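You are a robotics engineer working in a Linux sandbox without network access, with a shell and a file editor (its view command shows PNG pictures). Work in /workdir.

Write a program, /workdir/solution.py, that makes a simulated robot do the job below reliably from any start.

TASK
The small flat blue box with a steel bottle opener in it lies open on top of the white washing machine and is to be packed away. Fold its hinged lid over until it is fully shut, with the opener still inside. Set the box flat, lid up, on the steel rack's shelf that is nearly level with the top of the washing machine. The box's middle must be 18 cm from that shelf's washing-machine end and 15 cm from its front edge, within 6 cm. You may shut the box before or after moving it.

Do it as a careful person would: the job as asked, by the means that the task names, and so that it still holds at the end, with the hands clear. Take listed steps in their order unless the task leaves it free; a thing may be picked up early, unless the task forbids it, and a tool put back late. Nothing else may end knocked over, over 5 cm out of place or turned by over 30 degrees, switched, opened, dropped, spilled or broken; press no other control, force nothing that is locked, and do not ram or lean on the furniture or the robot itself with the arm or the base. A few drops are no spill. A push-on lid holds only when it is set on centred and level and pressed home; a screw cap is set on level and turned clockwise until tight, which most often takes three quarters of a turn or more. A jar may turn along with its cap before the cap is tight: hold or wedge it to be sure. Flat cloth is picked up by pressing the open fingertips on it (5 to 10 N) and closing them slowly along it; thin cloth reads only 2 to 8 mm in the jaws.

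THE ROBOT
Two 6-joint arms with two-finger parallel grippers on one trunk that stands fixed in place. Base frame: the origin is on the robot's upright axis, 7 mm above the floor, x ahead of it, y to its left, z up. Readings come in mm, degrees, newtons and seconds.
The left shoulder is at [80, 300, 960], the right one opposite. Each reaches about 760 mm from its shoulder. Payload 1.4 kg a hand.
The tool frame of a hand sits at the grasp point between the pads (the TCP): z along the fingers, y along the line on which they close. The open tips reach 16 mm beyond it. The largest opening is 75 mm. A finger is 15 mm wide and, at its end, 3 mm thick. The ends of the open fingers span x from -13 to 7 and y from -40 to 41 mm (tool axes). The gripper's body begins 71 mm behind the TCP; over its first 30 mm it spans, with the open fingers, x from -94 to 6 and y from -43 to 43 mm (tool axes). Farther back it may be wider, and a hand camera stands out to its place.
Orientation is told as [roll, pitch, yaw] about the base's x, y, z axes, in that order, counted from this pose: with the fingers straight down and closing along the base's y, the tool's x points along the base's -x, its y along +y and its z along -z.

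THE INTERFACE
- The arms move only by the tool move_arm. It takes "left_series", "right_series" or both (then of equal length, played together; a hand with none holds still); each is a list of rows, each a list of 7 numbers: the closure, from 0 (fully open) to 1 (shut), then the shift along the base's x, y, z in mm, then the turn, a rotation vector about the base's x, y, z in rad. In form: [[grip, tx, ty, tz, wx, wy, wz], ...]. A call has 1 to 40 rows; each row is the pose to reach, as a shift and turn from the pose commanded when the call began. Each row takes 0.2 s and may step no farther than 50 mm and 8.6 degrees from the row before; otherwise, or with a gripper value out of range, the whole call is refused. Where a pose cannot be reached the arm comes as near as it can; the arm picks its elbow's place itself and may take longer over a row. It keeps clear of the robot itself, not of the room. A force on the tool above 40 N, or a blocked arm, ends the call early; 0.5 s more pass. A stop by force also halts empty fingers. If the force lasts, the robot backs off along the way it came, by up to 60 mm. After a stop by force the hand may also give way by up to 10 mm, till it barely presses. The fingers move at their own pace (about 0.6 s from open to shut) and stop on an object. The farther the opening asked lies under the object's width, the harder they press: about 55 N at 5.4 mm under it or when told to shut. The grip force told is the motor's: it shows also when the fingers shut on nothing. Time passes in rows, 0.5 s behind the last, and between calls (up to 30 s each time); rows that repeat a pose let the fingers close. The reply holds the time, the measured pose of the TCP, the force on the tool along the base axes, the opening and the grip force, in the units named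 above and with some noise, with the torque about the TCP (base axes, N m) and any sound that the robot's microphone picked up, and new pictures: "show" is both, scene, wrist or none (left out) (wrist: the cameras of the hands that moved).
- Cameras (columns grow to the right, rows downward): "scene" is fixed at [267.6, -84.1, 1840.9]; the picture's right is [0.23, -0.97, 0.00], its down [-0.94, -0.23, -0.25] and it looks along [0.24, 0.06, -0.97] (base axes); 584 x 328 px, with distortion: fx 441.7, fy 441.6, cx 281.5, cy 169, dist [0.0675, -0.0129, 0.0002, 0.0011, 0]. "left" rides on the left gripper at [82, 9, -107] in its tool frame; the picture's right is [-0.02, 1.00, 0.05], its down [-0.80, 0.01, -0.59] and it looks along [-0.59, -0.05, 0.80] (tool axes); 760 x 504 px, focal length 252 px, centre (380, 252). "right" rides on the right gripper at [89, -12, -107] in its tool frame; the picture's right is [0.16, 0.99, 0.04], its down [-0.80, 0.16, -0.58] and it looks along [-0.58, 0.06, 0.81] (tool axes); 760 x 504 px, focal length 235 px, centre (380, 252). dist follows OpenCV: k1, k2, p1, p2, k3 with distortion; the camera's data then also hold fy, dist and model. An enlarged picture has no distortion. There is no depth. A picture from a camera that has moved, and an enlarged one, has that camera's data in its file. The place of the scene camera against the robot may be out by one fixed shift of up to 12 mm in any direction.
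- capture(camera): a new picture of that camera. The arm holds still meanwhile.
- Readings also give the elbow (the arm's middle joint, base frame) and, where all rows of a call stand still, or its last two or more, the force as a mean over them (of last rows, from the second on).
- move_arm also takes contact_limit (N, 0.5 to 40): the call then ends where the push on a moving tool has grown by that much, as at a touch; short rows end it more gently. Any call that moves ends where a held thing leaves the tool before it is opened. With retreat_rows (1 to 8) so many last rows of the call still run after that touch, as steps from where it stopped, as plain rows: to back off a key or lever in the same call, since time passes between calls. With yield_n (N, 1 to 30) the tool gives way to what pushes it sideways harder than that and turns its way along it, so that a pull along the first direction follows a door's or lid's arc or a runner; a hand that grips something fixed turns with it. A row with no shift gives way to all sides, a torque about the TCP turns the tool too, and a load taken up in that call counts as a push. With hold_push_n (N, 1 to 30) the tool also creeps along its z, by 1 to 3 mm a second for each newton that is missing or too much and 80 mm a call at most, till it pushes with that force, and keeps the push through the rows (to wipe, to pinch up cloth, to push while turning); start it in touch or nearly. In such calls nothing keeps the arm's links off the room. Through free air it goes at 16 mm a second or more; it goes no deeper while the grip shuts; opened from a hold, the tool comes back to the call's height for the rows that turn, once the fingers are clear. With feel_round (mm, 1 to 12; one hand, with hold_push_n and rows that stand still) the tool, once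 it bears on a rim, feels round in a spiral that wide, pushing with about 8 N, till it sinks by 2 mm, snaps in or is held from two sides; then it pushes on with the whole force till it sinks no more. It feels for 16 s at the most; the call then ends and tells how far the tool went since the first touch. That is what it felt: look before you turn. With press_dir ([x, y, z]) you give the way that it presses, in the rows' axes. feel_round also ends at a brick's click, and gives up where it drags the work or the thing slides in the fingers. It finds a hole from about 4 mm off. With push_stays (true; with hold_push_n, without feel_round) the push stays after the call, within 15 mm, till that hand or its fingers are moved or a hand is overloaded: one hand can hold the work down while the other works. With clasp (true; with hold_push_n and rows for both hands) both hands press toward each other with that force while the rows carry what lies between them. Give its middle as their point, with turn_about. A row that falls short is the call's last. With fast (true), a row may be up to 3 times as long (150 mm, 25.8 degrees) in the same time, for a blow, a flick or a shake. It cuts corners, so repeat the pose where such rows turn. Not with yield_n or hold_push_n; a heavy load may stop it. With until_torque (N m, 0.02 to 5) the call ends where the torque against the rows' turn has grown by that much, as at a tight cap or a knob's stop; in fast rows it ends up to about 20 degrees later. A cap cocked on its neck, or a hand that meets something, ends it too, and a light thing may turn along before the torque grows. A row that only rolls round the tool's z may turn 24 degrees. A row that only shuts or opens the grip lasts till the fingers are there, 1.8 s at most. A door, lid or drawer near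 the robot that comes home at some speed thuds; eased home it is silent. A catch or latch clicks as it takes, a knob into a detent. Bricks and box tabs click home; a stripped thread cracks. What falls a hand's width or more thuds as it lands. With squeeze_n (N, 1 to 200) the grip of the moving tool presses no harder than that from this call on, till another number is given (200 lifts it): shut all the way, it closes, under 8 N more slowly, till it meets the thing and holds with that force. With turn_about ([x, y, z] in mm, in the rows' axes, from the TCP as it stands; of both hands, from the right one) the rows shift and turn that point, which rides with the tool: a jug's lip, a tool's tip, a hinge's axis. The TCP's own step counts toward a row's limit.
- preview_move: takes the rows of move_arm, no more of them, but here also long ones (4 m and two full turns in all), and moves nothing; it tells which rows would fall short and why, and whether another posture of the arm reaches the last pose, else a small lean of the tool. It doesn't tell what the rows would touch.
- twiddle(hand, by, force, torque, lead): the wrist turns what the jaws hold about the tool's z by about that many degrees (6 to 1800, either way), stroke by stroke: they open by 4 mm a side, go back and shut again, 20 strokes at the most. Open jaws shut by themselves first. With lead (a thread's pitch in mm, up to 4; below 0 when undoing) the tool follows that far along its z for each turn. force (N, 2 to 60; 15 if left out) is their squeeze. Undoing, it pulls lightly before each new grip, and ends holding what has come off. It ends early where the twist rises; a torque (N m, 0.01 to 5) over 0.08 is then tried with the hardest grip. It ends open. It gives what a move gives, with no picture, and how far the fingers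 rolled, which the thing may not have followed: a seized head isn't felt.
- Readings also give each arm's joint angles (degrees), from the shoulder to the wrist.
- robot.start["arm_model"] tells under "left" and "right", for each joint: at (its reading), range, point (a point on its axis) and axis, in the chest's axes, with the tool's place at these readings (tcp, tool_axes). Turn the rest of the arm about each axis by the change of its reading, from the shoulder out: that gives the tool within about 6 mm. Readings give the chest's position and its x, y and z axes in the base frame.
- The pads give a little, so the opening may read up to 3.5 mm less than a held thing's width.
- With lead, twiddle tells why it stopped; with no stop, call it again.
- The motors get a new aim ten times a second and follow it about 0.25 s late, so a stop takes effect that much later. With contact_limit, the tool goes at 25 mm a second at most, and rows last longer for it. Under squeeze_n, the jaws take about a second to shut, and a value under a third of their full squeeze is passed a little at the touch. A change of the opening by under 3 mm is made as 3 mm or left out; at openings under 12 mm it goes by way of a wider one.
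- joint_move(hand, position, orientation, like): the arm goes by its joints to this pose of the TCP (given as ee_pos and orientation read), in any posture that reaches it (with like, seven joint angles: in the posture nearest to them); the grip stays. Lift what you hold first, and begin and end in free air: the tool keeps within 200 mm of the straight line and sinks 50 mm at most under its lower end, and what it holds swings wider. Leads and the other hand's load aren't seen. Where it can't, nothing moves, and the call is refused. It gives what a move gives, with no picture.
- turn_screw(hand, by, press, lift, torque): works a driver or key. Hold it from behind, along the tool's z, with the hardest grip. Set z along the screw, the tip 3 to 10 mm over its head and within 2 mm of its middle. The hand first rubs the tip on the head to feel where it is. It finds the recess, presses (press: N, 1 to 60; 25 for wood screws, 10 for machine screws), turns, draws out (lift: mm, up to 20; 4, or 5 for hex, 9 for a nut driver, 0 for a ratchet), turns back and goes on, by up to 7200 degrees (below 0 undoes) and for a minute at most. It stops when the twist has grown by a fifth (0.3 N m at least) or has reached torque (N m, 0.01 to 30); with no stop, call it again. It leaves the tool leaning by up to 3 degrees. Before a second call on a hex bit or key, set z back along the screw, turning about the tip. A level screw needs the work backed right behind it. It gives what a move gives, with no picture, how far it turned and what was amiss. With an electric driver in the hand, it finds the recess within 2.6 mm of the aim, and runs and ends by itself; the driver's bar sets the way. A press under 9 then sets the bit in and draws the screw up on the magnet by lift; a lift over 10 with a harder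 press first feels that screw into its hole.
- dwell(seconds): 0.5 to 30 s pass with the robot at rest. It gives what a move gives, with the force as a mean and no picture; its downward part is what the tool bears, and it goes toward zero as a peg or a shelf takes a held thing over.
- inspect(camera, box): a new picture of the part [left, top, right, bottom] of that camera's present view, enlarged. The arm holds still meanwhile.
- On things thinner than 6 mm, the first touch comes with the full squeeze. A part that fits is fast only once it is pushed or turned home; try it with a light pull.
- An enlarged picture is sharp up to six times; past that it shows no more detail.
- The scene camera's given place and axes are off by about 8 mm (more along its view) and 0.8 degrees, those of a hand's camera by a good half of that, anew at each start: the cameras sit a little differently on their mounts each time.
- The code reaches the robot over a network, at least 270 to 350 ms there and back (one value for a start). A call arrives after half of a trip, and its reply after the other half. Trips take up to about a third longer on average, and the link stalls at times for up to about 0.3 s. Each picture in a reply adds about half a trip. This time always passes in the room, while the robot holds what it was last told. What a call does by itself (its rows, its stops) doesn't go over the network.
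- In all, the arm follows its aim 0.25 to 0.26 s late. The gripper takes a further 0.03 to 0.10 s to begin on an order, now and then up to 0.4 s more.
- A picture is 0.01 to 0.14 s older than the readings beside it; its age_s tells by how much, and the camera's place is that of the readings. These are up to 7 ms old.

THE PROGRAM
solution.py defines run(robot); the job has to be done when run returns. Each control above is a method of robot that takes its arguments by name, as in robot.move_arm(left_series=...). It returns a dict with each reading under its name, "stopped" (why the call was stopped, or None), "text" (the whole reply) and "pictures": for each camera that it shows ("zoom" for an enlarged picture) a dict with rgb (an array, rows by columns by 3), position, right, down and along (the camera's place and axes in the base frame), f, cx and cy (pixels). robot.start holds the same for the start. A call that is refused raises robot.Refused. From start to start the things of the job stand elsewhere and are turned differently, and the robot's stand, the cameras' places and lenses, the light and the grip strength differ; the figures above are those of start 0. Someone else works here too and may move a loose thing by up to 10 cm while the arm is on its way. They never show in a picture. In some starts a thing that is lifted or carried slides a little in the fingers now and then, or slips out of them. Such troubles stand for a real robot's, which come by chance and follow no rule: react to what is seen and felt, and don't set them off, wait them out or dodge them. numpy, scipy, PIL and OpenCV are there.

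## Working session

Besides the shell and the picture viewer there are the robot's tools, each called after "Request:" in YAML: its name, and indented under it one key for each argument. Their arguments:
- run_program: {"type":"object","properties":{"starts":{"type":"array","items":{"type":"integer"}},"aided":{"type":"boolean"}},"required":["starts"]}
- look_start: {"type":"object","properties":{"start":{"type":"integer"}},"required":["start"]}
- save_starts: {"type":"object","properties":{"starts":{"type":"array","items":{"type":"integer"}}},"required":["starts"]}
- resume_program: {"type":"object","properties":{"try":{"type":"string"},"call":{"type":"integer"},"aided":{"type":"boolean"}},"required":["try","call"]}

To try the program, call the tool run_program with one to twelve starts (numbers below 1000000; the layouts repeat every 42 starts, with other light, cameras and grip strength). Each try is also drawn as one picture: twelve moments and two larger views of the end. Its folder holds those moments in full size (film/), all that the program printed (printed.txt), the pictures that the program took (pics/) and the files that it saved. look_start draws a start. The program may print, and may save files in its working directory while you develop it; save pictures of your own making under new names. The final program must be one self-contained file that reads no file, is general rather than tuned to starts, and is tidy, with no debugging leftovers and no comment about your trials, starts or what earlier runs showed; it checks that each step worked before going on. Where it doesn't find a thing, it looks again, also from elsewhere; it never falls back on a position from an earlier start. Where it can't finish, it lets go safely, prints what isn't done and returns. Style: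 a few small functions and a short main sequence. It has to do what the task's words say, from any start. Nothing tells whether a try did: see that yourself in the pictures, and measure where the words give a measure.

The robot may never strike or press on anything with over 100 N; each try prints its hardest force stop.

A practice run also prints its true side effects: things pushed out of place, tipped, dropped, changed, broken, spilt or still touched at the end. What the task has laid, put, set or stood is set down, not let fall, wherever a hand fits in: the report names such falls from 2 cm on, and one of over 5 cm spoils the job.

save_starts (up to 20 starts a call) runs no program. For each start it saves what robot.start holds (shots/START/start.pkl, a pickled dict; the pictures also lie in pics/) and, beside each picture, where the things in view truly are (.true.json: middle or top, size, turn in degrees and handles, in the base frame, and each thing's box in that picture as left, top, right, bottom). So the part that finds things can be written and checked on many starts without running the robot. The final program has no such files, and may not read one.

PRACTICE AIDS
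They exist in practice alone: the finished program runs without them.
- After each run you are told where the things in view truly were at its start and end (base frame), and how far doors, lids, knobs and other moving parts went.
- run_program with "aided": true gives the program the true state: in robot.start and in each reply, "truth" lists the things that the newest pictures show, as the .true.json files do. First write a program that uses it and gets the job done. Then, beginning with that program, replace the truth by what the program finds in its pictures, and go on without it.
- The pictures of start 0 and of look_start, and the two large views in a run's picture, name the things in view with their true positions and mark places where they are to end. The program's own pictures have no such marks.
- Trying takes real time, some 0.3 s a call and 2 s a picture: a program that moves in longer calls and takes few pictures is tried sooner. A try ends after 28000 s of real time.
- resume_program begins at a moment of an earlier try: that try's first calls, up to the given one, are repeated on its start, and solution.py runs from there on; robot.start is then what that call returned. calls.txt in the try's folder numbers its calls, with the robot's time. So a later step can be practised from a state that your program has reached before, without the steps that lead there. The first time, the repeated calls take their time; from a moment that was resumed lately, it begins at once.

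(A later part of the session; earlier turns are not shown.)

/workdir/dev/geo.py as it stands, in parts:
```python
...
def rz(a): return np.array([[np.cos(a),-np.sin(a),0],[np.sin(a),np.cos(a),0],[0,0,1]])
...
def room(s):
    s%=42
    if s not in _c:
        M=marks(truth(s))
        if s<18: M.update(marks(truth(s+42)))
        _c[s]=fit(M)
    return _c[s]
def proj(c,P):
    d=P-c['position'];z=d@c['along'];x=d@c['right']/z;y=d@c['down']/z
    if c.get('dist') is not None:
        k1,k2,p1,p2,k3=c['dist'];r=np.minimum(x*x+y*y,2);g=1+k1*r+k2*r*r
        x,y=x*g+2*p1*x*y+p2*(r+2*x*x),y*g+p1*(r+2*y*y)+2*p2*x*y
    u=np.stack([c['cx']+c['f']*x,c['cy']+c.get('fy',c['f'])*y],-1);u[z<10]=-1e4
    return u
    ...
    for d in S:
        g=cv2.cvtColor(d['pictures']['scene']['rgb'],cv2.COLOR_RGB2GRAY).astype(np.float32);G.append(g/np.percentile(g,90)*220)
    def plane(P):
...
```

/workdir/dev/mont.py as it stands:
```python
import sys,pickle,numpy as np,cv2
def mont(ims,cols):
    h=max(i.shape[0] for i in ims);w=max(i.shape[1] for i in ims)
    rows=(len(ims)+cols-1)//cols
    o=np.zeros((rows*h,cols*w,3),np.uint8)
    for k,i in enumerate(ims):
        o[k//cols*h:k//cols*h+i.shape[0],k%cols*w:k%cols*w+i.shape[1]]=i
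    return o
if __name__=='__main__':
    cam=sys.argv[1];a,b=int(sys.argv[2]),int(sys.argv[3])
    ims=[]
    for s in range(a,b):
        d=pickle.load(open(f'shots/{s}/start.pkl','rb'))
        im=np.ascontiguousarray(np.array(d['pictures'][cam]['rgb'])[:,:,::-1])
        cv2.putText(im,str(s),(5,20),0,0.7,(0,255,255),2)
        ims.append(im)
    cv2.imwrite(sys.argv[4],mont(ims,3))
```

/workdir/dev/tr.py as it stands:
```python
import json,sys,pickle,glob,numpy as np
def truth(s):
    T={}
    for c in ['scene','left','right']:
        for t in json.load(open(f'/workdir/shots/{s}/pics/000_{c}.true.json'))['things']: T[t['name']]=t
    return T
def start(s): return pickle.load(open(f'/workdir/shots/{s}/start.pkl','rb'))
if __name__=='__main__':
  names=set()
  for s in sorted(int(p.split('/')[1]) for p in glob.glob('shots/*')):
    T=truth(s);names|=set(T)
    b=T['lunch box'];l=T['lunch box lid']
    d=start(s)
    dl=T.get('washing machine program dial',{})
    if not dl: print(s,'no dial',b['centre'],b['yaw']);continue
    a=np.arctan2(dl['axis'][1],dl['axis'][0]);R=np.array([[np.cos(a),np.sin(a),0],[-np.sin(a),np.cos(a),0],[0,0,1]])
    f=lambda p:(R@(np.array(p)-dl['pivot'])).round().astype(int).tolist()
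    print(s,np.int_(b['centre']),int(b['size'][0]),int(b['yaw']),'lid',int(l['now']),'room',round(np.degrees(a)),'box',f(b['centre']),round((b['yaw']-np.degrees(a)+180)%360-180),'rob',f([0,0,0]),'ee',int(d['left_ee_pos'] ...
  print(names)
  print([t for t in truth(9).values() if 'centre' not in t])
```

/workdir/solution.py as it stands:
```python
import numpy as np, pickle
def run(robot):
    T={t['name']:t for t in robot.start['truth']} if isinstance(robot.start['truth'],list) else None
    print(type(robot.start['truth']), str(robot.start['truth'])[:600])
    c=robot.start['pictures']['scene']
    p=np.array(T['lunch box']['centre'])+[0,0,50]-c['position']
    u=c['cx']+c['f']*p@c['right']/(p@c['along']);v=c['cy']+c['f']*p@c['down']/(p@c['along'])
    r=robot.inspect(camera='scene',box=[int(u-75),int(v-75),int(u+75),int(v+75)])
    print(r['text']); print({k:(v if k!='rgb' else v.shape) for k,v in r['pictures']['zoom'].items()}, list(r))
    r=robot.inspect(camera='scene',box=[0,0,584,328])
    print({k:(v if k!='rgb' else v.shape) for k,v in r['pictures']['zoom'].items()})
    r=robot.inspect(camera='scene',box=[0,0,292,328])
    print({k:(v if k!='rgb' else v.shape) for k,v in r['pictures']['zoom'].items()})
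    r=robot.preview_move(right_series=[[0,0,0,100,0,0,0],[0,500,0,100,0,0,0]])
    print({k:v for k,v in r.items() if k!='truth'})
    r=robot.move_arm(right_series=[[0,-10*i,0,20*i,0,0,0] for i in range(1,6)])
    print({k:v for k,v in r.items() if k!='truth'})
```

View /workdir/dev/m1.png

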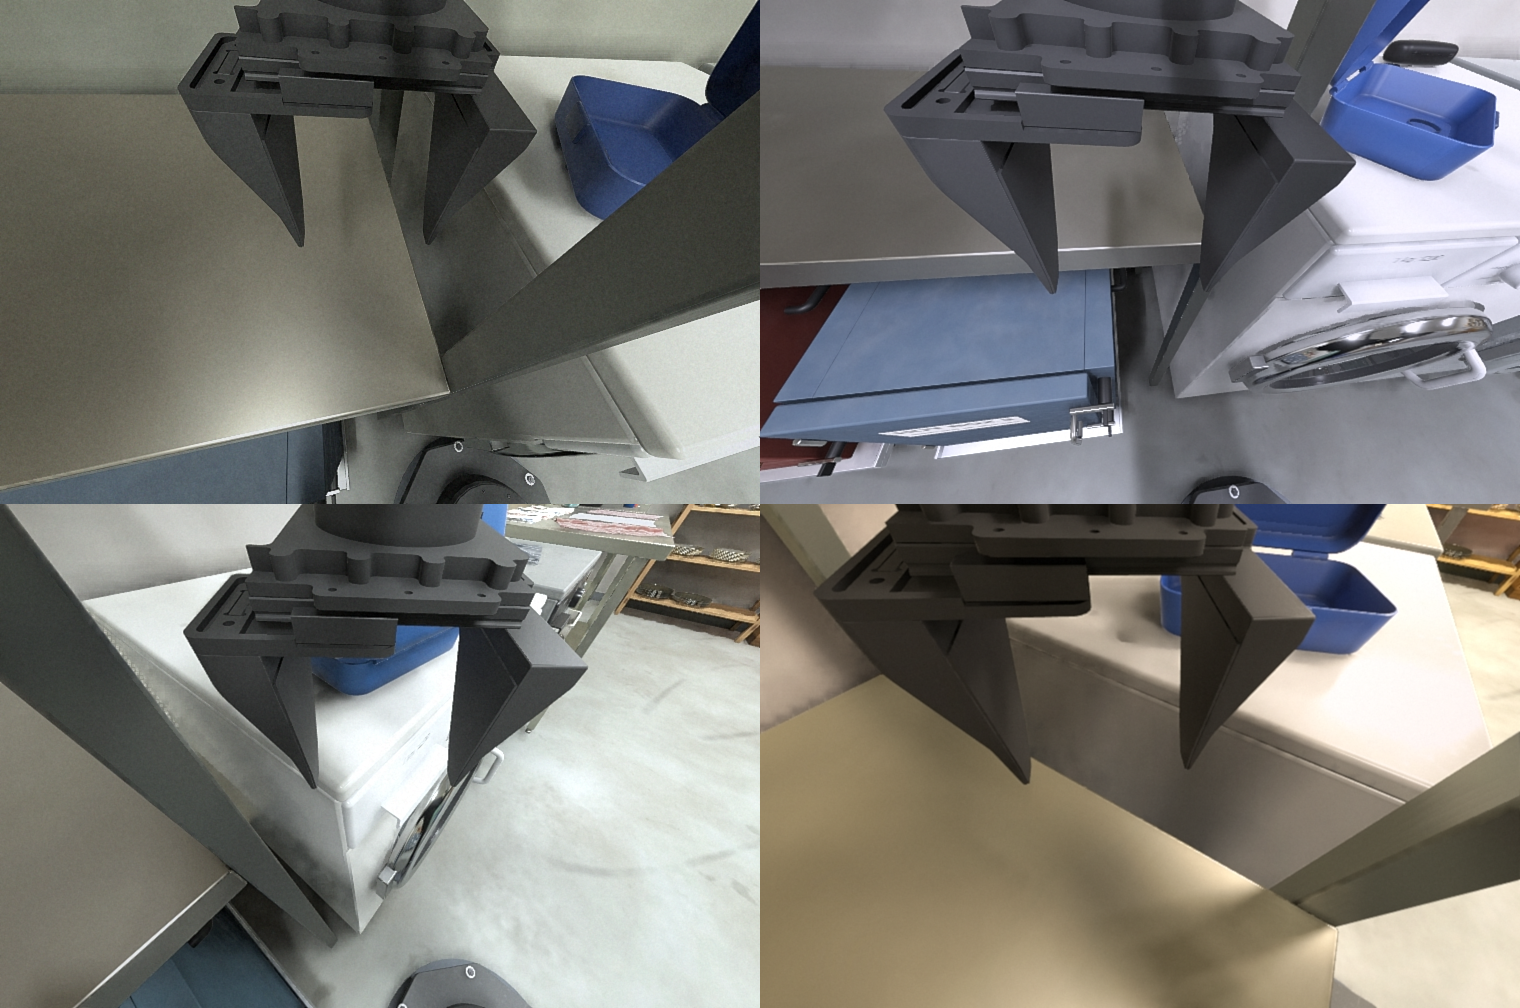

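```bash
cd /workdir/dev
cat > body.py <<'E'
from geo import *
from mont import mont
import warnings;warnings.simplefilter('ignore')
S=[start(s) for s in range(60)]
G=[]
for d in S:
    g=cv2.cvtColor(d['pictures']['scene']['rgb'],cv2.COLOR_RGB2GRAY).astype(np.float32);G.append(g/np.percentile(g,90)*300)
def plane(P,rm):
    st=[]
    for s in range(60):
        o,a=room(s);u=proj(S[s]['pictures']['scene'],P@rz(a).T+o if rm else P).astype(np.float32)
        st.append(cv2.remap(G[s],u[...,0],u[...,1],1,borderValue=float('nan')))
    return np.nan_to_num(np.nanmedian(st,0)).clip(0,255).astype(np.uint8)
X,Y=np.meshgrid(np.arange(300,-300,-2.),np.arange(500,-500,-2.),indexing='ij')
ims=[]
for z in (860,893):
    im=cv2.cvtColor(plane(np.stack([X,Y,X*0+z],-1),0),cv2.COLOR_GRAY2BGR)
    for x in range(-200,300,100): cv2.putText(im,str(x),(0,(300-x)//2),0,.4,(0,255,255));im[(300-x)//2,::6]=(0,255,255)
    for y in range(-400,500,100): cv2.putText(im,str(y),((500-y)//2,10),0,.4,(0,255,255));im[::6,(500-y)//2]=(0,255,255)
    ims.append(im)
cv2.imwrite('m1.png',mont(ims,2))
for s in range(0,60,3):
    rgb=cv2.GaussianBlur(S[s]['pictures']['scene']['rgb'].astype(np.float32),(0,0),1)+4
    b=(rgb[...,2]-rgb[...,0])/(rgb[...,2]+rgb[...,0]); g=(rgb[...,2]-rgb[...,1])/(rgb[...,2]+rgb[...,1])
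    T={t['name']:t for t in json.load(open(f'../shots/{s}/pics/000_scene.true.json'))['things']}
    m=np.zeros(b.shape,bool)
    for n in('lunch box','lunch box lid'):
        if n in T and 'box' in T[n]: l,t,r,bo=T[n]['box'];m[t-3:bo+3,l-3:r+3]=1
    k=b>.12
    print(s,np.percentile(b[m&k],[20,50,90]).round(2),np.percentile(g[m&k],[20,50]).round(2),'other',np.percentile(b[~m&k],[50,95]).round(2) if (~m&k).any() else '',np.percentile(g[~m&k],[50,95]).round(2) if (~m&k).any() else '','bg',np.median(b).round(2))
E
python3 body.py
```

```text
0 [0.27 0.31 0.37] [0.23 0.25] other   bg -0.09
3 [0.22 0.29 0.34] [0.15 0.19] other   bg -0.07
6 [0.3  0.34 0.4 ] [0.17 0.19] other [0.14 0.16] [0.04 0.05] bg -0.01
9 [0.21 0.39 0.47] [0.15 0.25] other [0.2  0.23] [0.09 0.11] bg 0.01
12 [0.24 0.32 0.36] [0.18 0.22] other   bg -0.07
15 [0.27 0.31 0.37] [0.15 0.17] other   bg -0.11
18 [0.29 0.33 0.36] [0.21 0.24] other   bg -0.06
21 [0.36 0.42 0.47] [0.24 0.27] other [0.14 0.16] [0.07 0.08] bg -0.04
24 [0.29 0.33 0.39] [0.2  0.23] other [0.13 0.14] [0.08 0.09] bg 0.01
27 [0.29 0.33 0.39] [0.19 0.22] other   bg -0.07
30 [0.23 0.29 0.32] [0.21 0.24] other   bg -0.06
33 [0.22 0.27 0.3 ] [0.17 0.2 ] other [0.12 0.14] [0.07 0.09] bg -0.03
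36 [0.32 0.37 0.46] [0.17 0.19] other   bg -0.08
39 [0.27 0.32 0.39] [0.17 0.2 ] other [0.12 0.14] [0.05 0.06] bg -0.03
42 [0.34 0.38 0.44] [0.19 0.22] other [0.17 0.19] [0.07 0.07] bg 0.04
45 [0.26 0.37 0.43] [0.16 0.23] other [0.13 0.17] [0.04 0.05] bg -0.03
48 [0.25 0.36 0.41] [0.17 0.22] other   bg -0.09
51 [0.25 0.33 0.38] [0.13 0.17] other   bg -0.03
54 [0.29 0.38 0.41] [0.18 0.24] other [0.13 0.14] [0.04 0.05] bg -0.06
57 [0.28 0.33 0.39] [0.22 0.24] other [0.15 0.18] [0.08 0.09] bg -0.02
```

View /workdir/dev/m1.png

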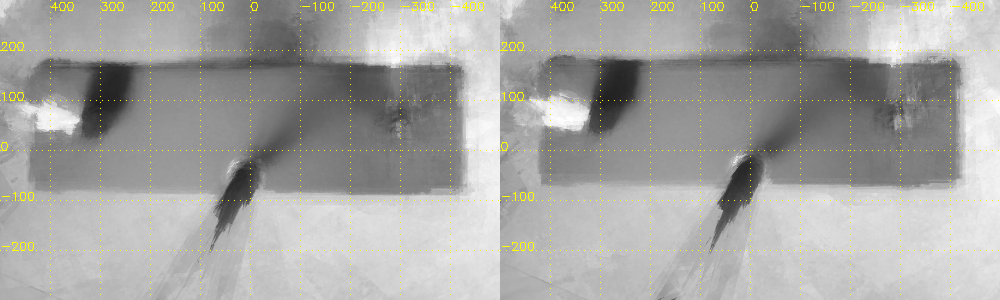

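```bash
cd /workdir/dev; cat > kin.py <<'E'
import numpy as np, cv2, pickle
from scipy.spatial.transform import Rotation as Rot
DOWN=np.diag([-1.,1,-1])
def rot(ax,deg): return Rot.from_euler(ax,deg,degrees=True).as_matrix()
class Arm:
    def __init__(s,robot,side):
        s.robot,s.side,s.r=robot,side,robot.start
        s.cp,s.cR=s.pose()
    def pose(s):
        return np.array(s.r[s.side+'_ee_pos']),rot('xyz',s.r[s.side+'_orientation'])@DOWN
    def go(s,poses,grip,step=25,hold=1,tag='',**kw):
        rows=[];p0,R0=s.cp,s.cR
        for p,R in poses:
            w=Rot.from_matrix(R@R0.T).as_rotvec();n=int(max(np.linalg.norm(p-p0)/step,np.degrees(np.linalg.norm(w))/7))+1
            for t in np.arange(1,n+1)/n:
                rows.append([grip,*(p0+(p-p0)*t-s.cp),*Rot.from_matrix(Rot.from_rotvec(w*t).as_matrix()@R0@s.cR.T).as_rotvec()])
            p0,R0=p,R
        rows+=[rows[-1]]*hold
        s.r=s.robot.move_arm(**{s.side+'_series':np.array(rows).tolist()},**kw)
        s.cp,s.cR=p0,R0
        mp,mR=s.pose()
        print(tag,'err',(mp-p0).round(1),np.degrees(Rot.from_matrix(mR@R0.T).as_rotvec()).round(1),'F',s.r[s.side+'_wrist_force'],'w',s.r[s.side+'_gripper_width'],s.r['stopped'],[l for l in s.r['text'].split('\n') if 'sound' in l or 'short' in l])
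        if s.r['stopped']: s.cp,s.cR=mp,mR
        if s.r.get('truth') and s.r['pictures']:
            T={t['name']:t for t in s.r['truth']}
            if 'lunch box' in T: print('   box',[T['lunch box'][k] for k in('centre','yaw','tilt')],T.get('lunch box lid',{}).get('now'))
        return s.r
def zoom(robot,P,h=60):
    c=robot.start['pictures']['scene'];p=P-c['position']
    u=c['cx']+c['f']*p@c['right']/(p@c['along']);v=c['cy']+c['f']*p@c['down']/(p@c['along'])
    return robot.inspect(camera='scene',box=[int(u-h),int(v-h),int(u+h),int(v+h)])
E
cat > e1.py <<'E'
def run(robot):
    T={t['name']:t for t in robot.start['truth']};b=T['lunch box']
    L,W,H=b['size'];B=rot('z',b['yaw']);o=np.array(b['centre'])-[0,0,H/2]
    P=lambda *v:o+B@np.array(v,float)
    a=Arm(robot,'right')
    a.go([(a.cp+[-20,0,90],a.cR)],0,tag='up')
    R=B@rot('y',-25)@DOWN
    a.go([(P(-58,-W/2,110),R)],0.2,tag='above',show='both')
    a.go([(P(-58,-W/2,70),R)],0.2,tag='above',show='wrist')
    a.go([(P(-58,-W/2,30),R)],0.2,step=10,tag='down',show='both')
    a.go([(a.cp,R)],1,hold=4,tag='shut',show='both')
    a.go([(P(-58,-W/2,80),R)],1,step=10,tag='lift',show='both')
    zoom(robot,a.cp+[0,0,60])
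    a.go([(P(-58,-W/2,30),R)],1,step=10,tag='lower',show='both')
    a.go([(a.cp,R)],0.4,hold=4,tag='open',show='both')
    a.go([(P(-58,-W/2,240),R)],0.4,tag='up')
    R=B@rot('y',-50)@DOWN
    def lid(th,r,n):
        t=np.radians(th);return P(-40,W/2+2-r*np.cos(t)+n*np.sin(t),H+1+r*np.sin(t)+n*np.cos(t))
    a.go([(lid(90,100,55)+[0,0,90],R),(lid(90,100,55),R)],1,tag='behind',show='both')
    for th in (75,60,45,30,15,0,-8):
        a.go([(lid(th,100,48),R)],1,step=8,tag=f'th{th}',show='both')
    zoom(robot,a.cp)
    a.go([(a.cp+[-60,-60,80],R)],1,tag='away',show='both')
    zoom(robot,o,40)
E
cat kin.py e1.py > ../solution.py
```

```text
(no output)
```

Request:
run_program:
  starts: [0]
  aided: true

```text
start 0: the program ran to its end; ended at 43 s after 21 calls; force stops 0; side effects: none; picture: runs/006_start0/film.png
truly, at the start (base frame, mm): lunch box middle [574.0, -211.0, 864.0], turned 25.0 degrees; lunch box lid middle [544.0, -146.0, 961.0], turned to 75.0 degrees (shut 0.0, open 105.0); washing machine program dial middle [418.0, -389.0, 769.0], turned to 0.0 degrees (shut 0.0, open 315.0); washing machine soap drawer middle [504.0, -206.0, 762.0], slid to 0.0 (shut 0.0, open 200.0); bottle opener middle [587.0, -238.0, 849.0], turned 25.0 degrees; washing machine power button middle [431.0, -544.0, 753.0], slid to -0.0 (shut 0.0, open 2.0); washing machine start button middle [434.0, -649.0, 753.0], slid to -0.0 (shut 0.0, open 2.0); glasses case middle [698.0, -554.0, 863.0], turned -71.0 degrees; blue hot box upper catch middle [350.0, 136.0, 508.0], turned to -0.0 degrees (shut 0.0, open 90.0)
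truly, at the end (base frame, mm): lunch box middle [549.0, -219.0, 864.0], turned 2.0 degrees; hire rack lower shelf top [694.0, 934.0, 773.0], turned -88.0 degrees; lunch box lid middle [545.0, -111.0, 949.0], turned to 105.0 degrees (shut 0.0, open 105.0); bottle opener middle [551.0, -249.0, 849.0], turned 2.0 degrees; washing machine program dial middle [418.0, -389.0, 769.0], turned to 0.0 degrees (shut 0.0, open 315.0); washing machine soap drawer middle [504.0, -206.0, 762.0], slid to 0.0 (shut 0.0, open 200.0); glasses case middle [698.0, -554.0, 863.0], turned -71.0 degrees; blue hot box upper catch middle [350.0, 136.0, 508.0], turned to -0.0 degrees (shut 0.0, open 90.0)
truly, parts that move: lunch box lid turns from 0 (shut) to 105 (open) degrees: 75 at the start, 75 to 105 on the way, 105 at the end; washing machine program dial turns from 0 (shut) to 315 (open) degrees: 0 at the start, 0 to 0 on the way, 0 at the end; washing machine soap drawer slides from 0 (shut) to 200 (open) mm: 0 at the start, 0 to 0 on the way, 0 at the end; washing machine power button slides from 0 (shut) to 2 (open) mm: -0 at the start, -0 to -0 on the way, -0 at the end; washing machine start button slides from 0 (shut) to 2 (open) mm: -0 at the start, -0 to -0 on the way, -0 at the end; blue hot box upper catch turns from 0 (shut) to 90 (open) degrees: -0 at the start, -0 to -0 on the way, -0 at the end
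up err [-1.9 -1.3 -4.6] [-0.   0.9 -0.1] F [1.2, 1.3, -2.6] w 74.9 None []
above err [-3.6 -1.4  4. ] [-0.5 -0.  -0.2] F [-7.1, 1.0, -1.9] w 60.0 None []
   box [[574.0, -211.0, 864.0], 25.0, 0] 75.0
above err [ 2.5 -1.3  8.7] [-0.5 -0.8 -0.3] F [0.5, 0.0, 1.4] w 60.0 None []
   box [[574.0, -211.0, 864.0], 25.0, 0] 75.0
down err [ 4.2 -0.8  6.4] [-0.5 -0.8 -0.2] F [0.5, 0.6, 0.8] w 60.0 None []
   box [[574.0, -211.0, 864.0], 25.0, 0] 75.0
shut err [1.  5.7 6.1] [ 2.4 -0.1  0.1] F [-1.5, -0.8, 2.4] w 2.7 None []
   box [[576.0, -210.0, 865.0], 24.0, 1] 105.0
lift err [ -7.3  -3.2 -16.1] [-0.8  2.8 -0.6] F [-2.4, 0.4, -4.5] w 2.7 None []
   box [[569.0, -222.0, 883.0], 22.0, 7] 105.0
lower err [2.2 5.2 7.2] [ 2.3 -0.3 -0.5] F [8.6, -0.9, 5.2] w 2.7 None []
   box [[579.0, -211.0, 865.0], 23.0, 1] 105.0
open err [-1.6  1.  -1.8] [ 0.8  0.2 -0.3] F [2.5, -0.2, 0.4] w 45.6 None []
   box [[579.0, -211.0, 864.0], 23.0, 0] 105.0
up err [ -2.7   0.3 -44.6] [ 0.5 -0.7 -0.1] F [-7.5, -0.1, -2.3] w 45.6 None ['right hand out of reach, approached as far as the arm can: row 8 (row 8: joint 4 at its end (1 is at the shoulder); short by 23.0 mm and 0.0 degrees)']
behind err [  1.   -2.7 -39.5] [ 0.1 -1.   0. ] F [0.9, -0.7, 1.8] w 0.0 None []
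   box [[557.0, -195.0, 864.0], 8.0, 0] 105.0
th75 err [ -3.2   0.5 -46.3] [ 0.1 -0.4 -0.4] F [-4.1, -0.5, -1.4] w 0.0 None []
   box [[557.0, -195.0, 864.0], 8.0, 0] 105.0
th60 err [ -3.3   1.2 -45.1] [ 0.1 -0.6 -0.4] F [-1.8, 0.5, -1.5] w 0.0 None []
   box [[557.0, -195.0, 864.0], 8.0, 0] 105.0
th45 err [ -2.8   2.4 -44.7] [ 0.1 -0.4 -0.4] F [1.3, 0.5, -0.4] w 0.0 None []
   box [[557.0, -195.0, 864.0], 8.0, 0] 105.0
th30 err [ -5.2   0.4 -48.5] [ 0.   0.4 -0.4] F [-4.6, 0.8, 0.5] w 0.0 None []
   box [[557.0, -195.0, 864.0], 8.0, 0] 105.0
th15 err [ -4.2   0.6 -42. ] [ 0.  -0.3 -0.4] F [-1.8, 0.9, 0.7] w 0.0 None []
   box [[557.0, -195.0, 864.0], 8.0, 0] 105.0
th0 err [ -0.9   0.8 -40. ] [ 0.  -0.7 -0.4] F [-0.3, 0.7, 2.6] w 0.0 None []
   box [[557.0, -195.0, 864.0], 8.0, 0] 105.0
th-8 err [  3.9   4.8 -31.7] [ 0.6 -2.   0.3] F [-2.1, 0.7, 3.7] w 0.0 None []
   box [[560.0, -197.0, 864.0], 10.0, 0] 105.0
away err [  0.   -0.1 -49.2] [-0.1 -0.  -0.4] F [1.7, 0.8, -1.5] w 0.0 None []
   box [[549.0, -219.0, 864.0], 2.0, 0] 105.0
```

```bash
cd /workdir; ls runs/006_start0/pics | grep png | tr '\n' ' '; cat > dev/show.py <<'E'
import cv2,glob,sys
from mont import mont
run=sys.argv[1];cols=int(sys.argv[2]);w=int(sys.argv[3]);ims=[]
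for pat in sys.argv[4:]:
    for f in sorted(glob.glob(f'/workdir/runs/{run}/{pat}' if '/' in pat else f'/workdir/runs/{run}/pics/{pat}*.png')):
        im=cv2.imread(f);im=cv2.resize(im,(w,int(im.shape[0]*w/im.shape[1])),interpolation=cv2.INTER_AREA)
        cv2.putText(im,f.split('/')[3][4:]+' '+f.split('/')[-1][:-4],(3,14),0,.5,(0,255,255));ims.append(im)
cv2.imwrite('/workdir/dev/m1.png',mont(ims,cols))
E
python3 dev/show.py 006_start0 3 500 '00[1-9]'
```

```text
000_left.png 000_right.png 000_scene.png 002_right.png 002_scene.png 003_right.png 004_right.png 004_scene.png 005_right.png 005_scene.png 006_right.png 006_scene.png 007_zoom.png 008_right.png 008_scene.png 009_right.png 009_scene.png 011_right.png 011_scene.png 012_right.png 012_scene.png 013_right.png 013_scene.png 014_right.png 014_scene.png 015_right.png 015_scene.png 016_right.png 016_scene.png 017_right.png 017_scene.png 018_right.png 018_scene.png 019_zoom.png 020_right.png 020_scene.png 021_zoom.png 
```

View /workdir/dev/m1.png

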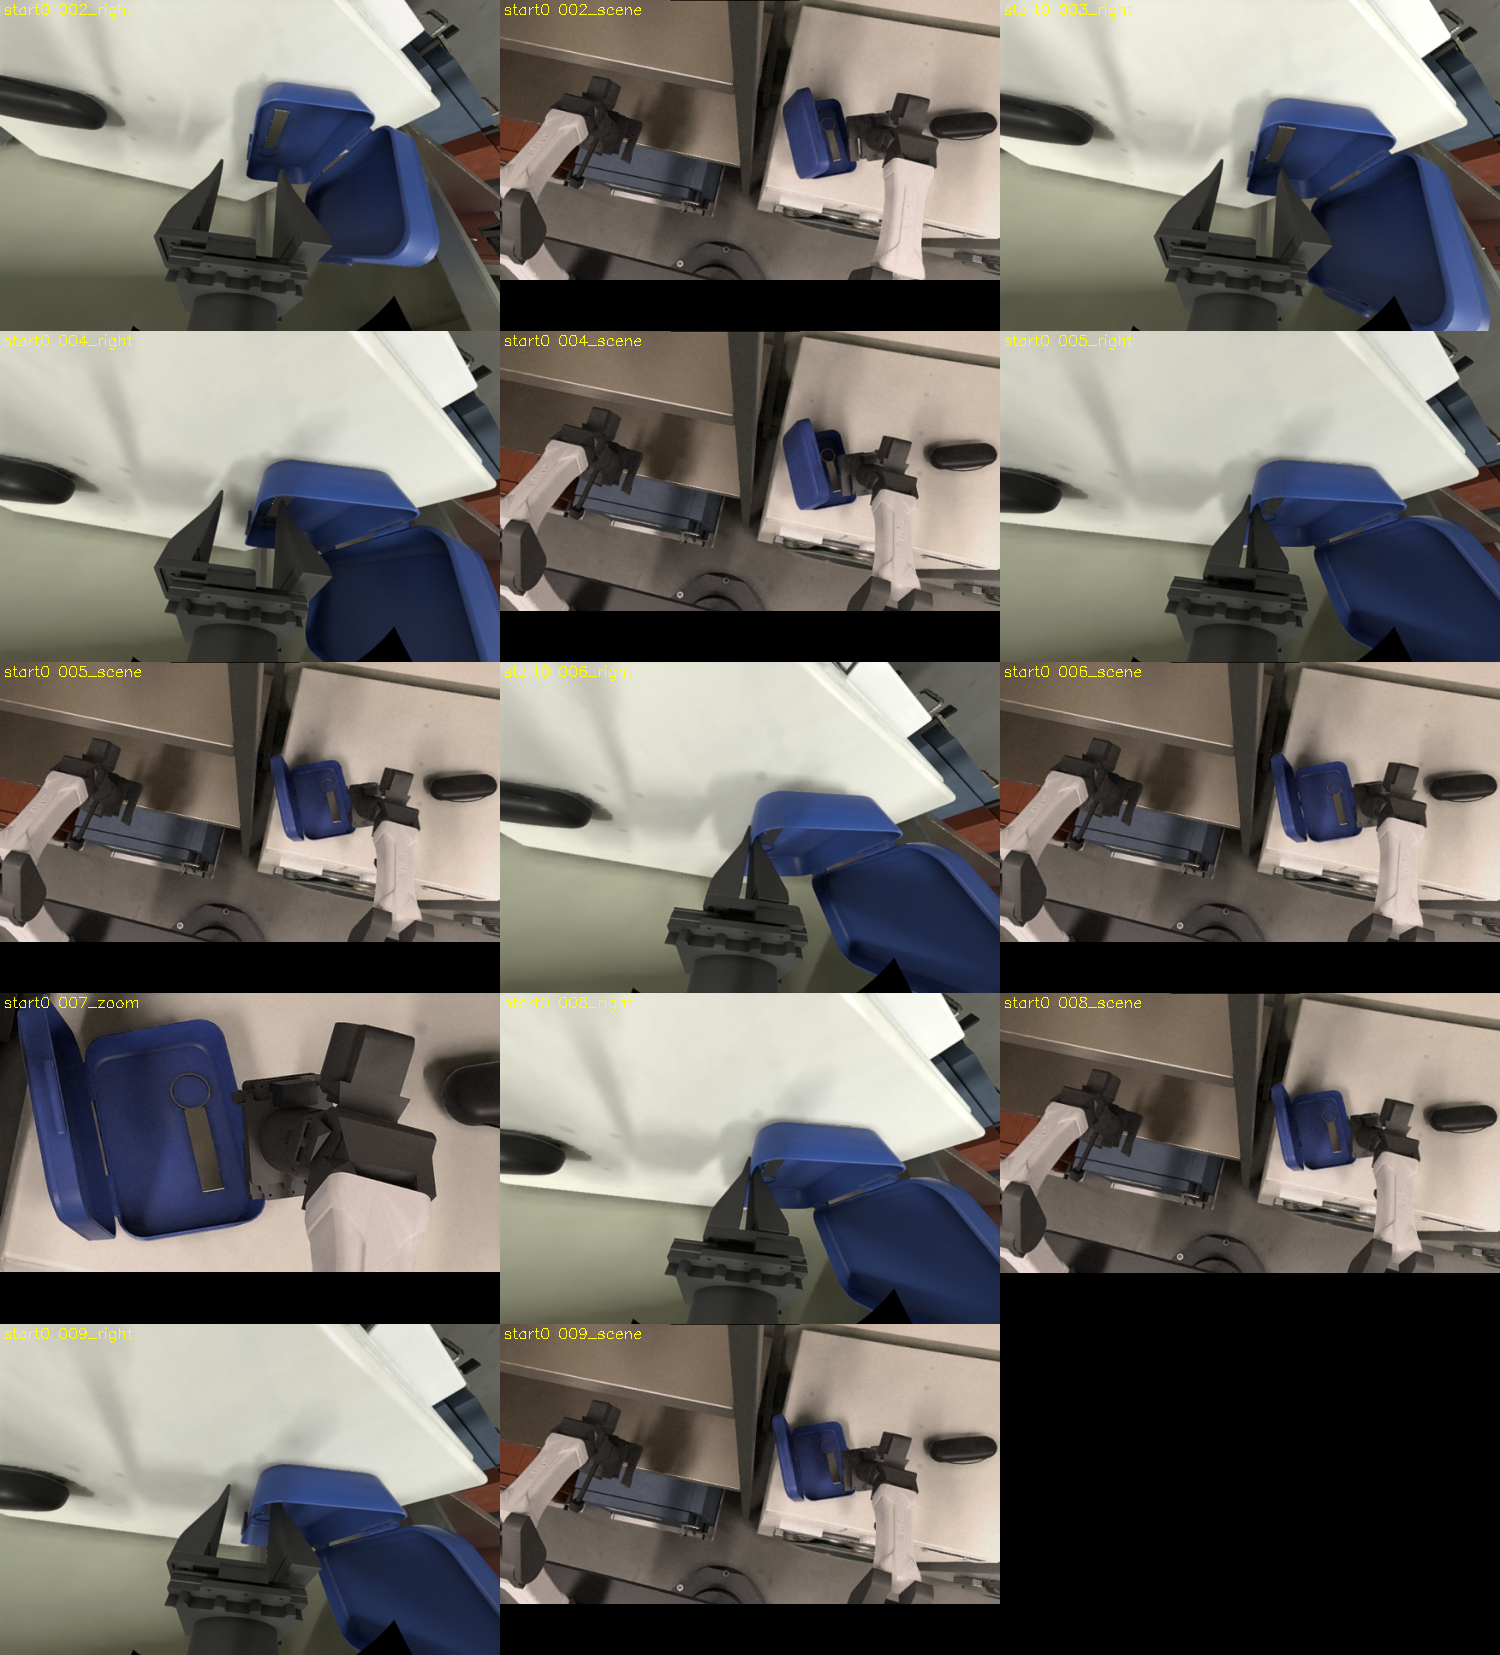

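```bash
cd /workdir/dev
cat > e2.py <<'E'
def run(robot):
    T={t['name']:t for t in robot.start['truth']};b=T['lunch box']
    L,W,H=b['size'];B=rot('z',b['yaw']);o=np.array(b['centre'])-[0,0,H/2]
    P=lambda *v:o+B@np.array(v,float)
    def lid(x,th,r,n):
        t=np.radians(th);return P(x,W/2+2-r*np.cos(t)+n*np.sin(t),H+1+r*np.sin(t)+n*np.cos(t))
    a=Arm(robot,'right');log=[]
    def snap(h=70):
        log.append(zoom(robot,a.cp-a.cR[:,2]*130,h));log[-1].pop('truth',0)
    R=rot('y',-85)@DOWN
    a.go([(a.cp+[-20,0,90],a.cR),(np.array([560,-420,1150.]),R)],0,tag='up');snap(100)
    a.go([(a.cp,R)],1,hold=4);snap(100)
    a.go([(a.cp,R@rot('z',90))],1);snap(100)
    a.go([(a.cp,R),(np.array([400,-330,1050.]),R)],0)
    G=lambda th:B@rot('x',90-th)@rot('y',-70)@DOWN
    a.go([(lid(-160,75,95,16),G(75))],0,tag='pre',show='both')
    a.go([(lid(-88,75,85,16),G(75))],0,step=10,tag='in',show='both')
    a.go([(lid(-88,t,85,16),G(t)) for t in (85,95,105)],0,step=10,tag='rot',show='both')
    a.go([(a.cp,a.cR)],1,hold=6,squeeze_n=60,tag='shut',show='both')
    a.go([(a.cp+[0,0,55],a.cR)],1,step=10,tag='lift',show='both');snap()
    a.go([(a.cp+[0,0,-55],a.cR)],1,step=10,tag='lower',show='both')
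    a.go([(a.cp,a.cR)],0,hold=4,tag='open',show='both')
    for t in (85,70,60,50,40):
        a.go([(lid(-88,t,85,16),G(t))],0,step=10,tag=f'rot{t}',show='both')
    a.go([(lid(-150,t,85,16),G(t))],0,step=10,tag=f'out',show='both');zoom(robot,o,45)
    R=B@rot('y',-40)@DOWN
    a.go([(P(-150,-40,150),R),(P(0,-40,130),R)],1,tag='over',show='both')
    for z in (90,80,70,60,50):
        a.go([(P(0,-40,z),R)],1,step=8,hold=2,tag=f'press{z}',show='wrist')
    a.go([(P(0,-40,150),R),(P(-100,-140,200),R)],1,tag='over',show='both');zoom(robot,o,45)
    pickle.dump(log,open('log.pkl','wb'))
E
cat kin.py e2.py > ../solution.py
```

```text
(no output)
```

Request:
run_program:
  starts: [0]
  aided: true

```text
start 0: the program crashed; ended at 5 s after 2 calls; force stops 0; side effects: none; picture: runs/007_start0/film.png
truly, at the start (base frame, mm): lunch box middle [574.0, -211.0, 864.0], turned 25.0 degrees; lunch box lid middle [544.0, -146.0, 961.0], turned to 75.0 degrees (shut 0.0, open 105.0); washing machine program dial middle [418.0, -389.0, 769.0], turned to 0.0 degrees (shut 0.0, open 315.0); washing machine soap drawer middle [504.0, -206.0, 762.0], slid to 0.0 (shut 0.0, open 200.0); bottle opener middle [587.0, -238.0, 849.0], turned 25.0 degrees; washing machine power button middle [431.0, -544.0, 753.0], slid to -0.0 (shut 0.0, open 2.0); washing machine start button middle [434.0, -649.0, 753.0], slid to -0.0 (shut 0.0, open 2.0); glasses case middle [698.0, -554.0, 863.0], turned -71.0 degrees; blue hot box upper catch middle [350.0, 136.0, 508.0], turned to -0.0 degrees (shut 0.0, open 90.0)
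truly, at the end (base frame, mm): lunch box middle [574.0, -211.0, 864.0], turned 25.0 degrees; lunch box lid middle [544.0, -146.0, 961.0], turned to 75.0 degrees (shut 0.0, open 105.0); glasses case middle [698.0, -554.0, 863.0], turned -71.0 degrees; bottle opener middle [587.0, -238.0, 849.0], turned 25.0 degrees; washing machine program dial middle [418.0, -389.0, 769.0], turned to 0.0 degrees (shut 0.0, open 315.0); blue hot box upper catch middle [350.0, 136.0, 508.0], turned to -0.0 degrees (shut 0.0, open 90.0); washing machine soap drawer middle [504.0, -206.0, 762.0], slid to 0.0 (shut 0.0, open 200.0)
truly, parts that move: lunch box lid turns from 0 (shut) to 105 (open) degrees: 75 at the start, 75 to 75 on the way, 75 at the end; washing machine program dial turns from 0 (shut) to 315 (open) degrees: 0 at the start, 0 to 0 on the way, 0 at the end; washing machine soap drawer slides from 0 (shut) to 200 (open) mm: 0 at the start, 0 to 0 on the way, 0 at the end; washing machine power button slides from 0 (shut) to 2 (open) mm: -0 at the start, -0 to -0 on the way, -0 at the end; washing machine start button slides from 0 (shut) to 2 (open) mm: -0 at the start, -0 to -0 on the way, -0 at the end; blue hot box upper catch turns from 0 (shut) to 90 (open) degrees: -0 at the start, -0 to -0 on the way, -0 at the end
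up err [-2.   1.5  8.1] [-0.5 -0.6 -0.4] F [0.1, 1.5, 0.4] w 74.9 None []
Traceback (most recent call last):
  File "solution.py", line 42, in run
    a.go([(a.cp+[-20,0,90],a.cR),(np.array([560,-420,1150.]),R)],0,tag='up');snap(100)
                                                                             ~~~~^^^^^
  File "solution.py", line 40, in snap
    log.append(zoom(robot,a.cp-a.cR[:,2]*130,h));log[-1].pop('truth',0)
               ~~~~^^^^^^^^^^^^^^^^^^^^^^^^^^^^
  File "solution.py", line 31, in zoom
    return robot.inspect(camera='scene',box=[int(u-h),int(v-h),int(u+h),int(v+h)])
           ~~~~~~~~~~~~~^^^^^^^^^^^^^^^^^^^^^^^^^^^^^^^^^^^^^^^^^^^^^^^^^^^^^^^^^^
Refused: 618 is not a number from 0 to 584
```

```bash
cd /workdir/dev; sed -i 's/    return robot.inspect(camera=.scene.,box=\[int(u-h)/    u=np.clip(u,h,584-h);v=np.clip(v,h,328-h)\n&/' kin.py; sed -i 's/\[560,-420,1150.\]/[600,-340,1150.]/; s/log.append(zoom(robot,a.cp-a.cR\[:,2\]\*130,h));log\[-1\].pop(.truth.,0)/log.append((zoom(robot,a.cp-a.cR[:,2]*130,h)["pictures"]["zoom"],a.r["right_joint angles"]))/' e2.py; cat kin.py e2.py > ../solution.py
```

```text
(no output)
```

Request:
run_program:
  starts: [0]
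  aided: true

```text
start 0: the program ran to its end; ended at 67 s after 30 calls; force stops 0; side effects: none; picture: runs/008_start0/film.png
truly, at the start (base frame, mm): lunch box middle [574.0, -211.0, 864.0], turned 25.0 degrees; lunch box lid middle [544.0, -146.0, 961.0], turned to 75.0 degrees (shut 0.0, open 105.0); washing machine program dial middle [418.0, -389.0, 769.0], turned to 0.0 degrees (shut 0.0, open 315.0); washing machine soap drawer middle [504.0, -206.0, 762.0], slid to 0.0 (shut 0.0, open 200.0); bottle opener middle [587.0, -238.0, 849.0], turned 25.0 degrees; washing machine power button middle [431.0, -544.0, 753.0], slid to -0.0 (shut 0.0, open 2.0); washing machine start button middle [434.0, -649.0, 753.0], slid to -0.0 (shut 0.0, open 2.0); glasses case middle [698.0, -554.0, 863.0], turned -71.0 degrees; blue hot box upper catch middle [350.0, 136.0, 508.0], turned to -0.0 degrees (shut 0.0, open 90.0)
truly, at the end (base frame, mm): lunch box middle [580.0, -213.0, 864.0], turned 22.0 degrees; lunch box lid middle [581.0, -215.0, 911.0], turned to 2.6 degrees (shut 0.0, open 105.0); bottle opener middle [593.0, -241.0, 849.0], turned 22.0 degrees; glasses case middle [698.0, -554.0, 863.0], turned -71.0 degrees; washing machine program dial middle [418.0, -389.0, 769.0], turned to 0.0 degrees (shut 0.0, open 315.0); washing machine soap drawer middle [504.0, -206.0, 762.0], slid to 0.0 (shut 0.0, open 200.0); blue hot box upper catch middle [350.0, 136.0, 508.0], turned to -0.0 degrees (shut 0.0, open 90.0)
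truly, parts that move: lunch box lid turns from 0 (shut) to 105 (open) degrees: 75 at the start, 2.1 to 105 on the way, 2.6 at the end; washing machine program dial turns from 0 (shut) to 315 (open) degrees: 0 at the start, 0 to 0 on the way, 0 at the end; washing machine soap drawer slides from 0 (shut) to 200 (open) mm: 0 at the start, 0 to 0 on the way, 0 at the end; washing machine power button slides from 0 (shut) to 2 (open) mm: -0 at the start, -0 to -0 on the way, -0 at the end; washing machine start button slides from 0 (shut) to 2 (open) mm: -0 at the start, -0 to -0 on the way, -0 at the end; blue hot box upper catch turns from 0 (shut) to 90 (open) degrees: -0 at the start, -0 to -0 on the way, -0 at the end
] F [4.1, 1.3, 1.8] w 74.9 None []
pre err [ 1.2 -2.7  0.4] [-0.2 -0.3 -0.6] F [-0.8, -1.0, -0.9] w 74.9 None []
   box [[574.0, -211.0, 864.0], 25.0, 0] 75.0
in err [-3.8 -0.7 -2.8] [-0.1  0.5  0.2] F [-3.6, -0.6, -0.2] w 74.9 None []
   box [[574.0, -211.0, 864.0], 25.0, 0] 75.0
rot err [1.  0.  2.2] [ 0.6  0.1 -0.1] F [-0.1, 0.3, 1.9] w 74.9 None []
   box [[574.0, -211.0, 864.0], 25.0, 0] 105.0
shut err [1.6 0.  3.4] [ 0.7 -0.5 -0. ] F [2.1, 0.3, 1.9] w 27.0 None []
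   box [[571.0, -215.0, 864.0], 22.0, 0] 102.7
lift err [-10.2  -3.7 -29.2] [-1.5  4.7  0.1] F [0.9, -0.6, -5.2] w 27.0 None []
   box [[548.0, -221.0, 874.0], 22.0, 6] 105.0
lower err [1.8 1.2 3.9] [ 0.6 -0.  -0. ] F [0.5, 0.4, 2.4] w 27.0 None []
   box [[570.0, -213.0, 864.0], 22.0, 0] 102.6
open err [1.9 1.1 3.8] [ 0.7 -0.3 -0.2] F [0.0, 0.9, 3.0] w 74.9 None []
   box [[570.0, -213.0, 864.0], 22.0, 0] 105.0
rot85 err [-1.2  0.7 -1.4] [-0.5 -0.   0.2] F [-3.7, 0.7, -0.4] w 74.9 None []
   box [[570.0, -213.0, 864.0], 22.0, 0] 95.5
rot70 err [-0.6  0.9 -0.2] [-0.3 -0.1  0.1] F [-0.4, 1.0, 0.2] w 74.9 None []
   box [[570.0, -213.0, 864.0], 22.0, 0] 80.1
rot60 err [-1.6 -0.6 -2.8] [-0.3  0.5  0.1] F [-2.9, 0.6, -0.9] w 74.9 None []
   box [[570.0, -213.0, 864.0], 22.0, 0] 45.5
rot50 err [-3.3 -0.  -3.9] [-0.5  0.6 -0.5] F [-4.3, 1.6, -0.2] w 74.9 None []
   box [[570.0, -213.0, 864.0], 22.0, 0] 35.9
rot40 err [-3.5 -0.2 -2.6] [-0.1  0.7 -0.2] F [-4.8, 0.3, 1.1] w 74.9 None []
   box [[570.0, -213.0, 864.0], 22.0, 0] 26.3
out err [ 2.4 -0.8 -0.7] [ 0.2  0.2 -0.3] F [4.2, -0.5, -1.8] w 74.9 None []
   box [[568.0, -214.0, 864.0], 21.0, 0] 2.6
over err [-1.9 -2.7  2.8] [ 0.2 -0.6  0.4] F [-6.0, -0.6, -2.4] w 0.0 None []
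   box [[568.0, -214.0, 864.0], 21.0, 0] 2.6
press90 err [ 0.2 -1.6  6. ] [ 0.2 -0.6  0.4] F [0.3, -0.6, 2.5] w 0.0 None []
   box [[568.0, -214.0, 864.0], 21.0, 0] 2.6
press80 err [ 4.6 -1.6 14.5] [ 0.3 -1.8  0.4] F [1.1, -0.8, 4.1] w 0.0 None []
   box [[571.0, -214.0, 864.0], 22.0, 0] 2.5
press70 err [11.  -0.6 23.9] [ 0.4 -3.7  0.4] F [1.7, -0.9, 4.9] w 0.0 None []
   box [[578.0, -214.0, 864.0], 23.0, 0] 2.3
press60 err [17.6 -0.1 32.8] [ 0.5 -5.7  0.4] F [1.6, -0.9, 7.0] w 0.0 None []
   box [[584.0, -214.0, 864.0], 23.0, 0] 2.1
press50 err [23.7  1.3 42.5] [ 0.6 -7.7  0.5] F [1.0, 0.3, 6.1] w 0.0 None []
   box [[586.0, -214.0, 864.0], 24.0, 0] 2.1
over err [ 1.7 -1.  -8.9] [ 0.   1.1 -0.3] F [0.8, -0.1, -0.2] w 0.0 None []
   box [[580.0, -213.0, 864.0], 22.0, 0] 2.6
```

```bash
cd /workdir/dev
cat > k2.py <<'E'
import numpy as np
SIGN={'left':1,'right':-1}
TCP=np.array([44.,0,166.3])
def turn(axis,angle):
    a=np.radians(angle);c,s=np.cos(a),np.sin(a);i,j=(axis+1)%3,(axis+2)%3
    T=np.zeros(np.shape(a)+(4,4));T[...,axis,axis]=T[...,3,3]=1
    T[...,i,i]=T[...,j,j]=c;T[...,j,i]=s;T[...,i,j]=-s
    return T
def shift(x,y,z):
    v=np.stack(np.broadcast_arrays(x,y,z),-1);T=np.tile(np.eye(4),v.shape[:-1]+(1,1));T[...,:3,3]=v
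    return T
def links(side,q):
    q=np.moveaxis(q,-1,0)
    upper=shift(60,300*SIGN[side],960)@turn(2,q[0])@shift(20,0,0)@turn(1,q[1])
    fore=upper@shift(0,0,264)@turn(1,q[2])
    wrist=fore@shift(-60,0,245)@turn(1,q[3])
    return upper,fore,wrist,wrist@shift(0,0,74)@turn(0,q[4])@turn(2,q[5])@shift(*TCP)
def joints(side,r):
    m=-SIGN[side];return np.array([m*r[0],r[1],r[3],r[4],m*(r[5]-90),m*r[6]])
def line(a,b,n): return np.linspace(a,b,n).tolist()
BALLS=[line([0,0,0,48],[0,0,264,48],6),
 [[-50,0,25,48]]+line([-60,0,70,36],[-60,0,210,33],5),
 [[0,18,0,36],[0,-18,0,36],[-35,0,35,34],[-66,0,74,38]],
 line([-44,0,-175,36],[-44,0,-125,36],2)+[[x,y,-85,24] for x in(-76,-44,-12) for y in(-30,30)]+[[88,0,-110,26],[50,0,-112,14],[20,0,-114,14]]]
E
cat > ov.py <<'E'
from k2 import *
from geo import *
from mont import mont
log=pickle.load(open('../runs/008_start0/log.pkl','rb'))
c=json.load(open('../runs/004_start2/pics/001_zoom.json'));c={k:np.array(v) for k,v in c.items()};c['rgb']=cv2.imread('../runs/004_start2/pics/001_zoom.png')[:,:,::-1]
L=[(c_,'right',q) for c_,q in log]+[(c,'right',start(2)['right_joint angles'])]
for s,side in((17,'left'),(18,'right'),(3,'left'),(20,'left')):
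    d=start(s);c=dict(d['pictures']['scene']);q=d[side+'_joint angles']
    u=proj(c,links(side,joints(side,q))[2][None,:3,3]+[-60,0,-60])[0];x0=int(np.clip(u[0]-130,0,584-292));y0=int(np.clip(u[1]-82,0,164))
    c['rgb']=cv2.resize(c['rgb'][y0:y0+164,x0:x0+292],None,fx=2,fy=2);c['cx']=(c['cx']-x0)*2;c['cy']=(c['cy']-y0)*2;c['f']*=2;c['fy']*=2
    L.append((c,side,q))
ims=[]
for c,side,q in L:
    im=np.ascontiguousarray((255*(c['rgb'][:,:,::-1]/255)**.6).astype(np.uint8))
    for T,B in zip(links(side,joints(side,q)),BALLS):
        B=np.array(B,float);P=B[:,:3]@T[:3,:3].T+T[:3,3]
        for u,z,r in zip(proj(c,P),(P-c['position'])@c['along'],B[:,3]): cv2.circle(im,(int(u[0]),int(u[1])),int(r*c['f']/z),(0,255,0),1)
    ims.append(im)
cv2.imwrite('m1.png',mont(ims,3))
for s in (0,1,41):
  d=start(s)
  for side in SIGN: print(links(side,joints(side,d[side+'_joint angles']))[3][:3,3].round(1),d[side+'_ee_pos'])
E
python3 ov.py
```

```text
[396.9 300.8 885.4] [397.0, 300.8, 885.3]
[ 397.5 -300.3  884.3] [397.0, -300.0, 884.3]
[186.2 618.6 888.5] [186.3, 618.3, 888.3]
[ 397.9 -297.9  884.2] [397.8, -297.9, 884.4]
[295.9 247.2 889.5] [296.0, 247.2, 889.5]
[ 396.1 -297.2  884. ] [396.0, -297.2, 884.1]
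```

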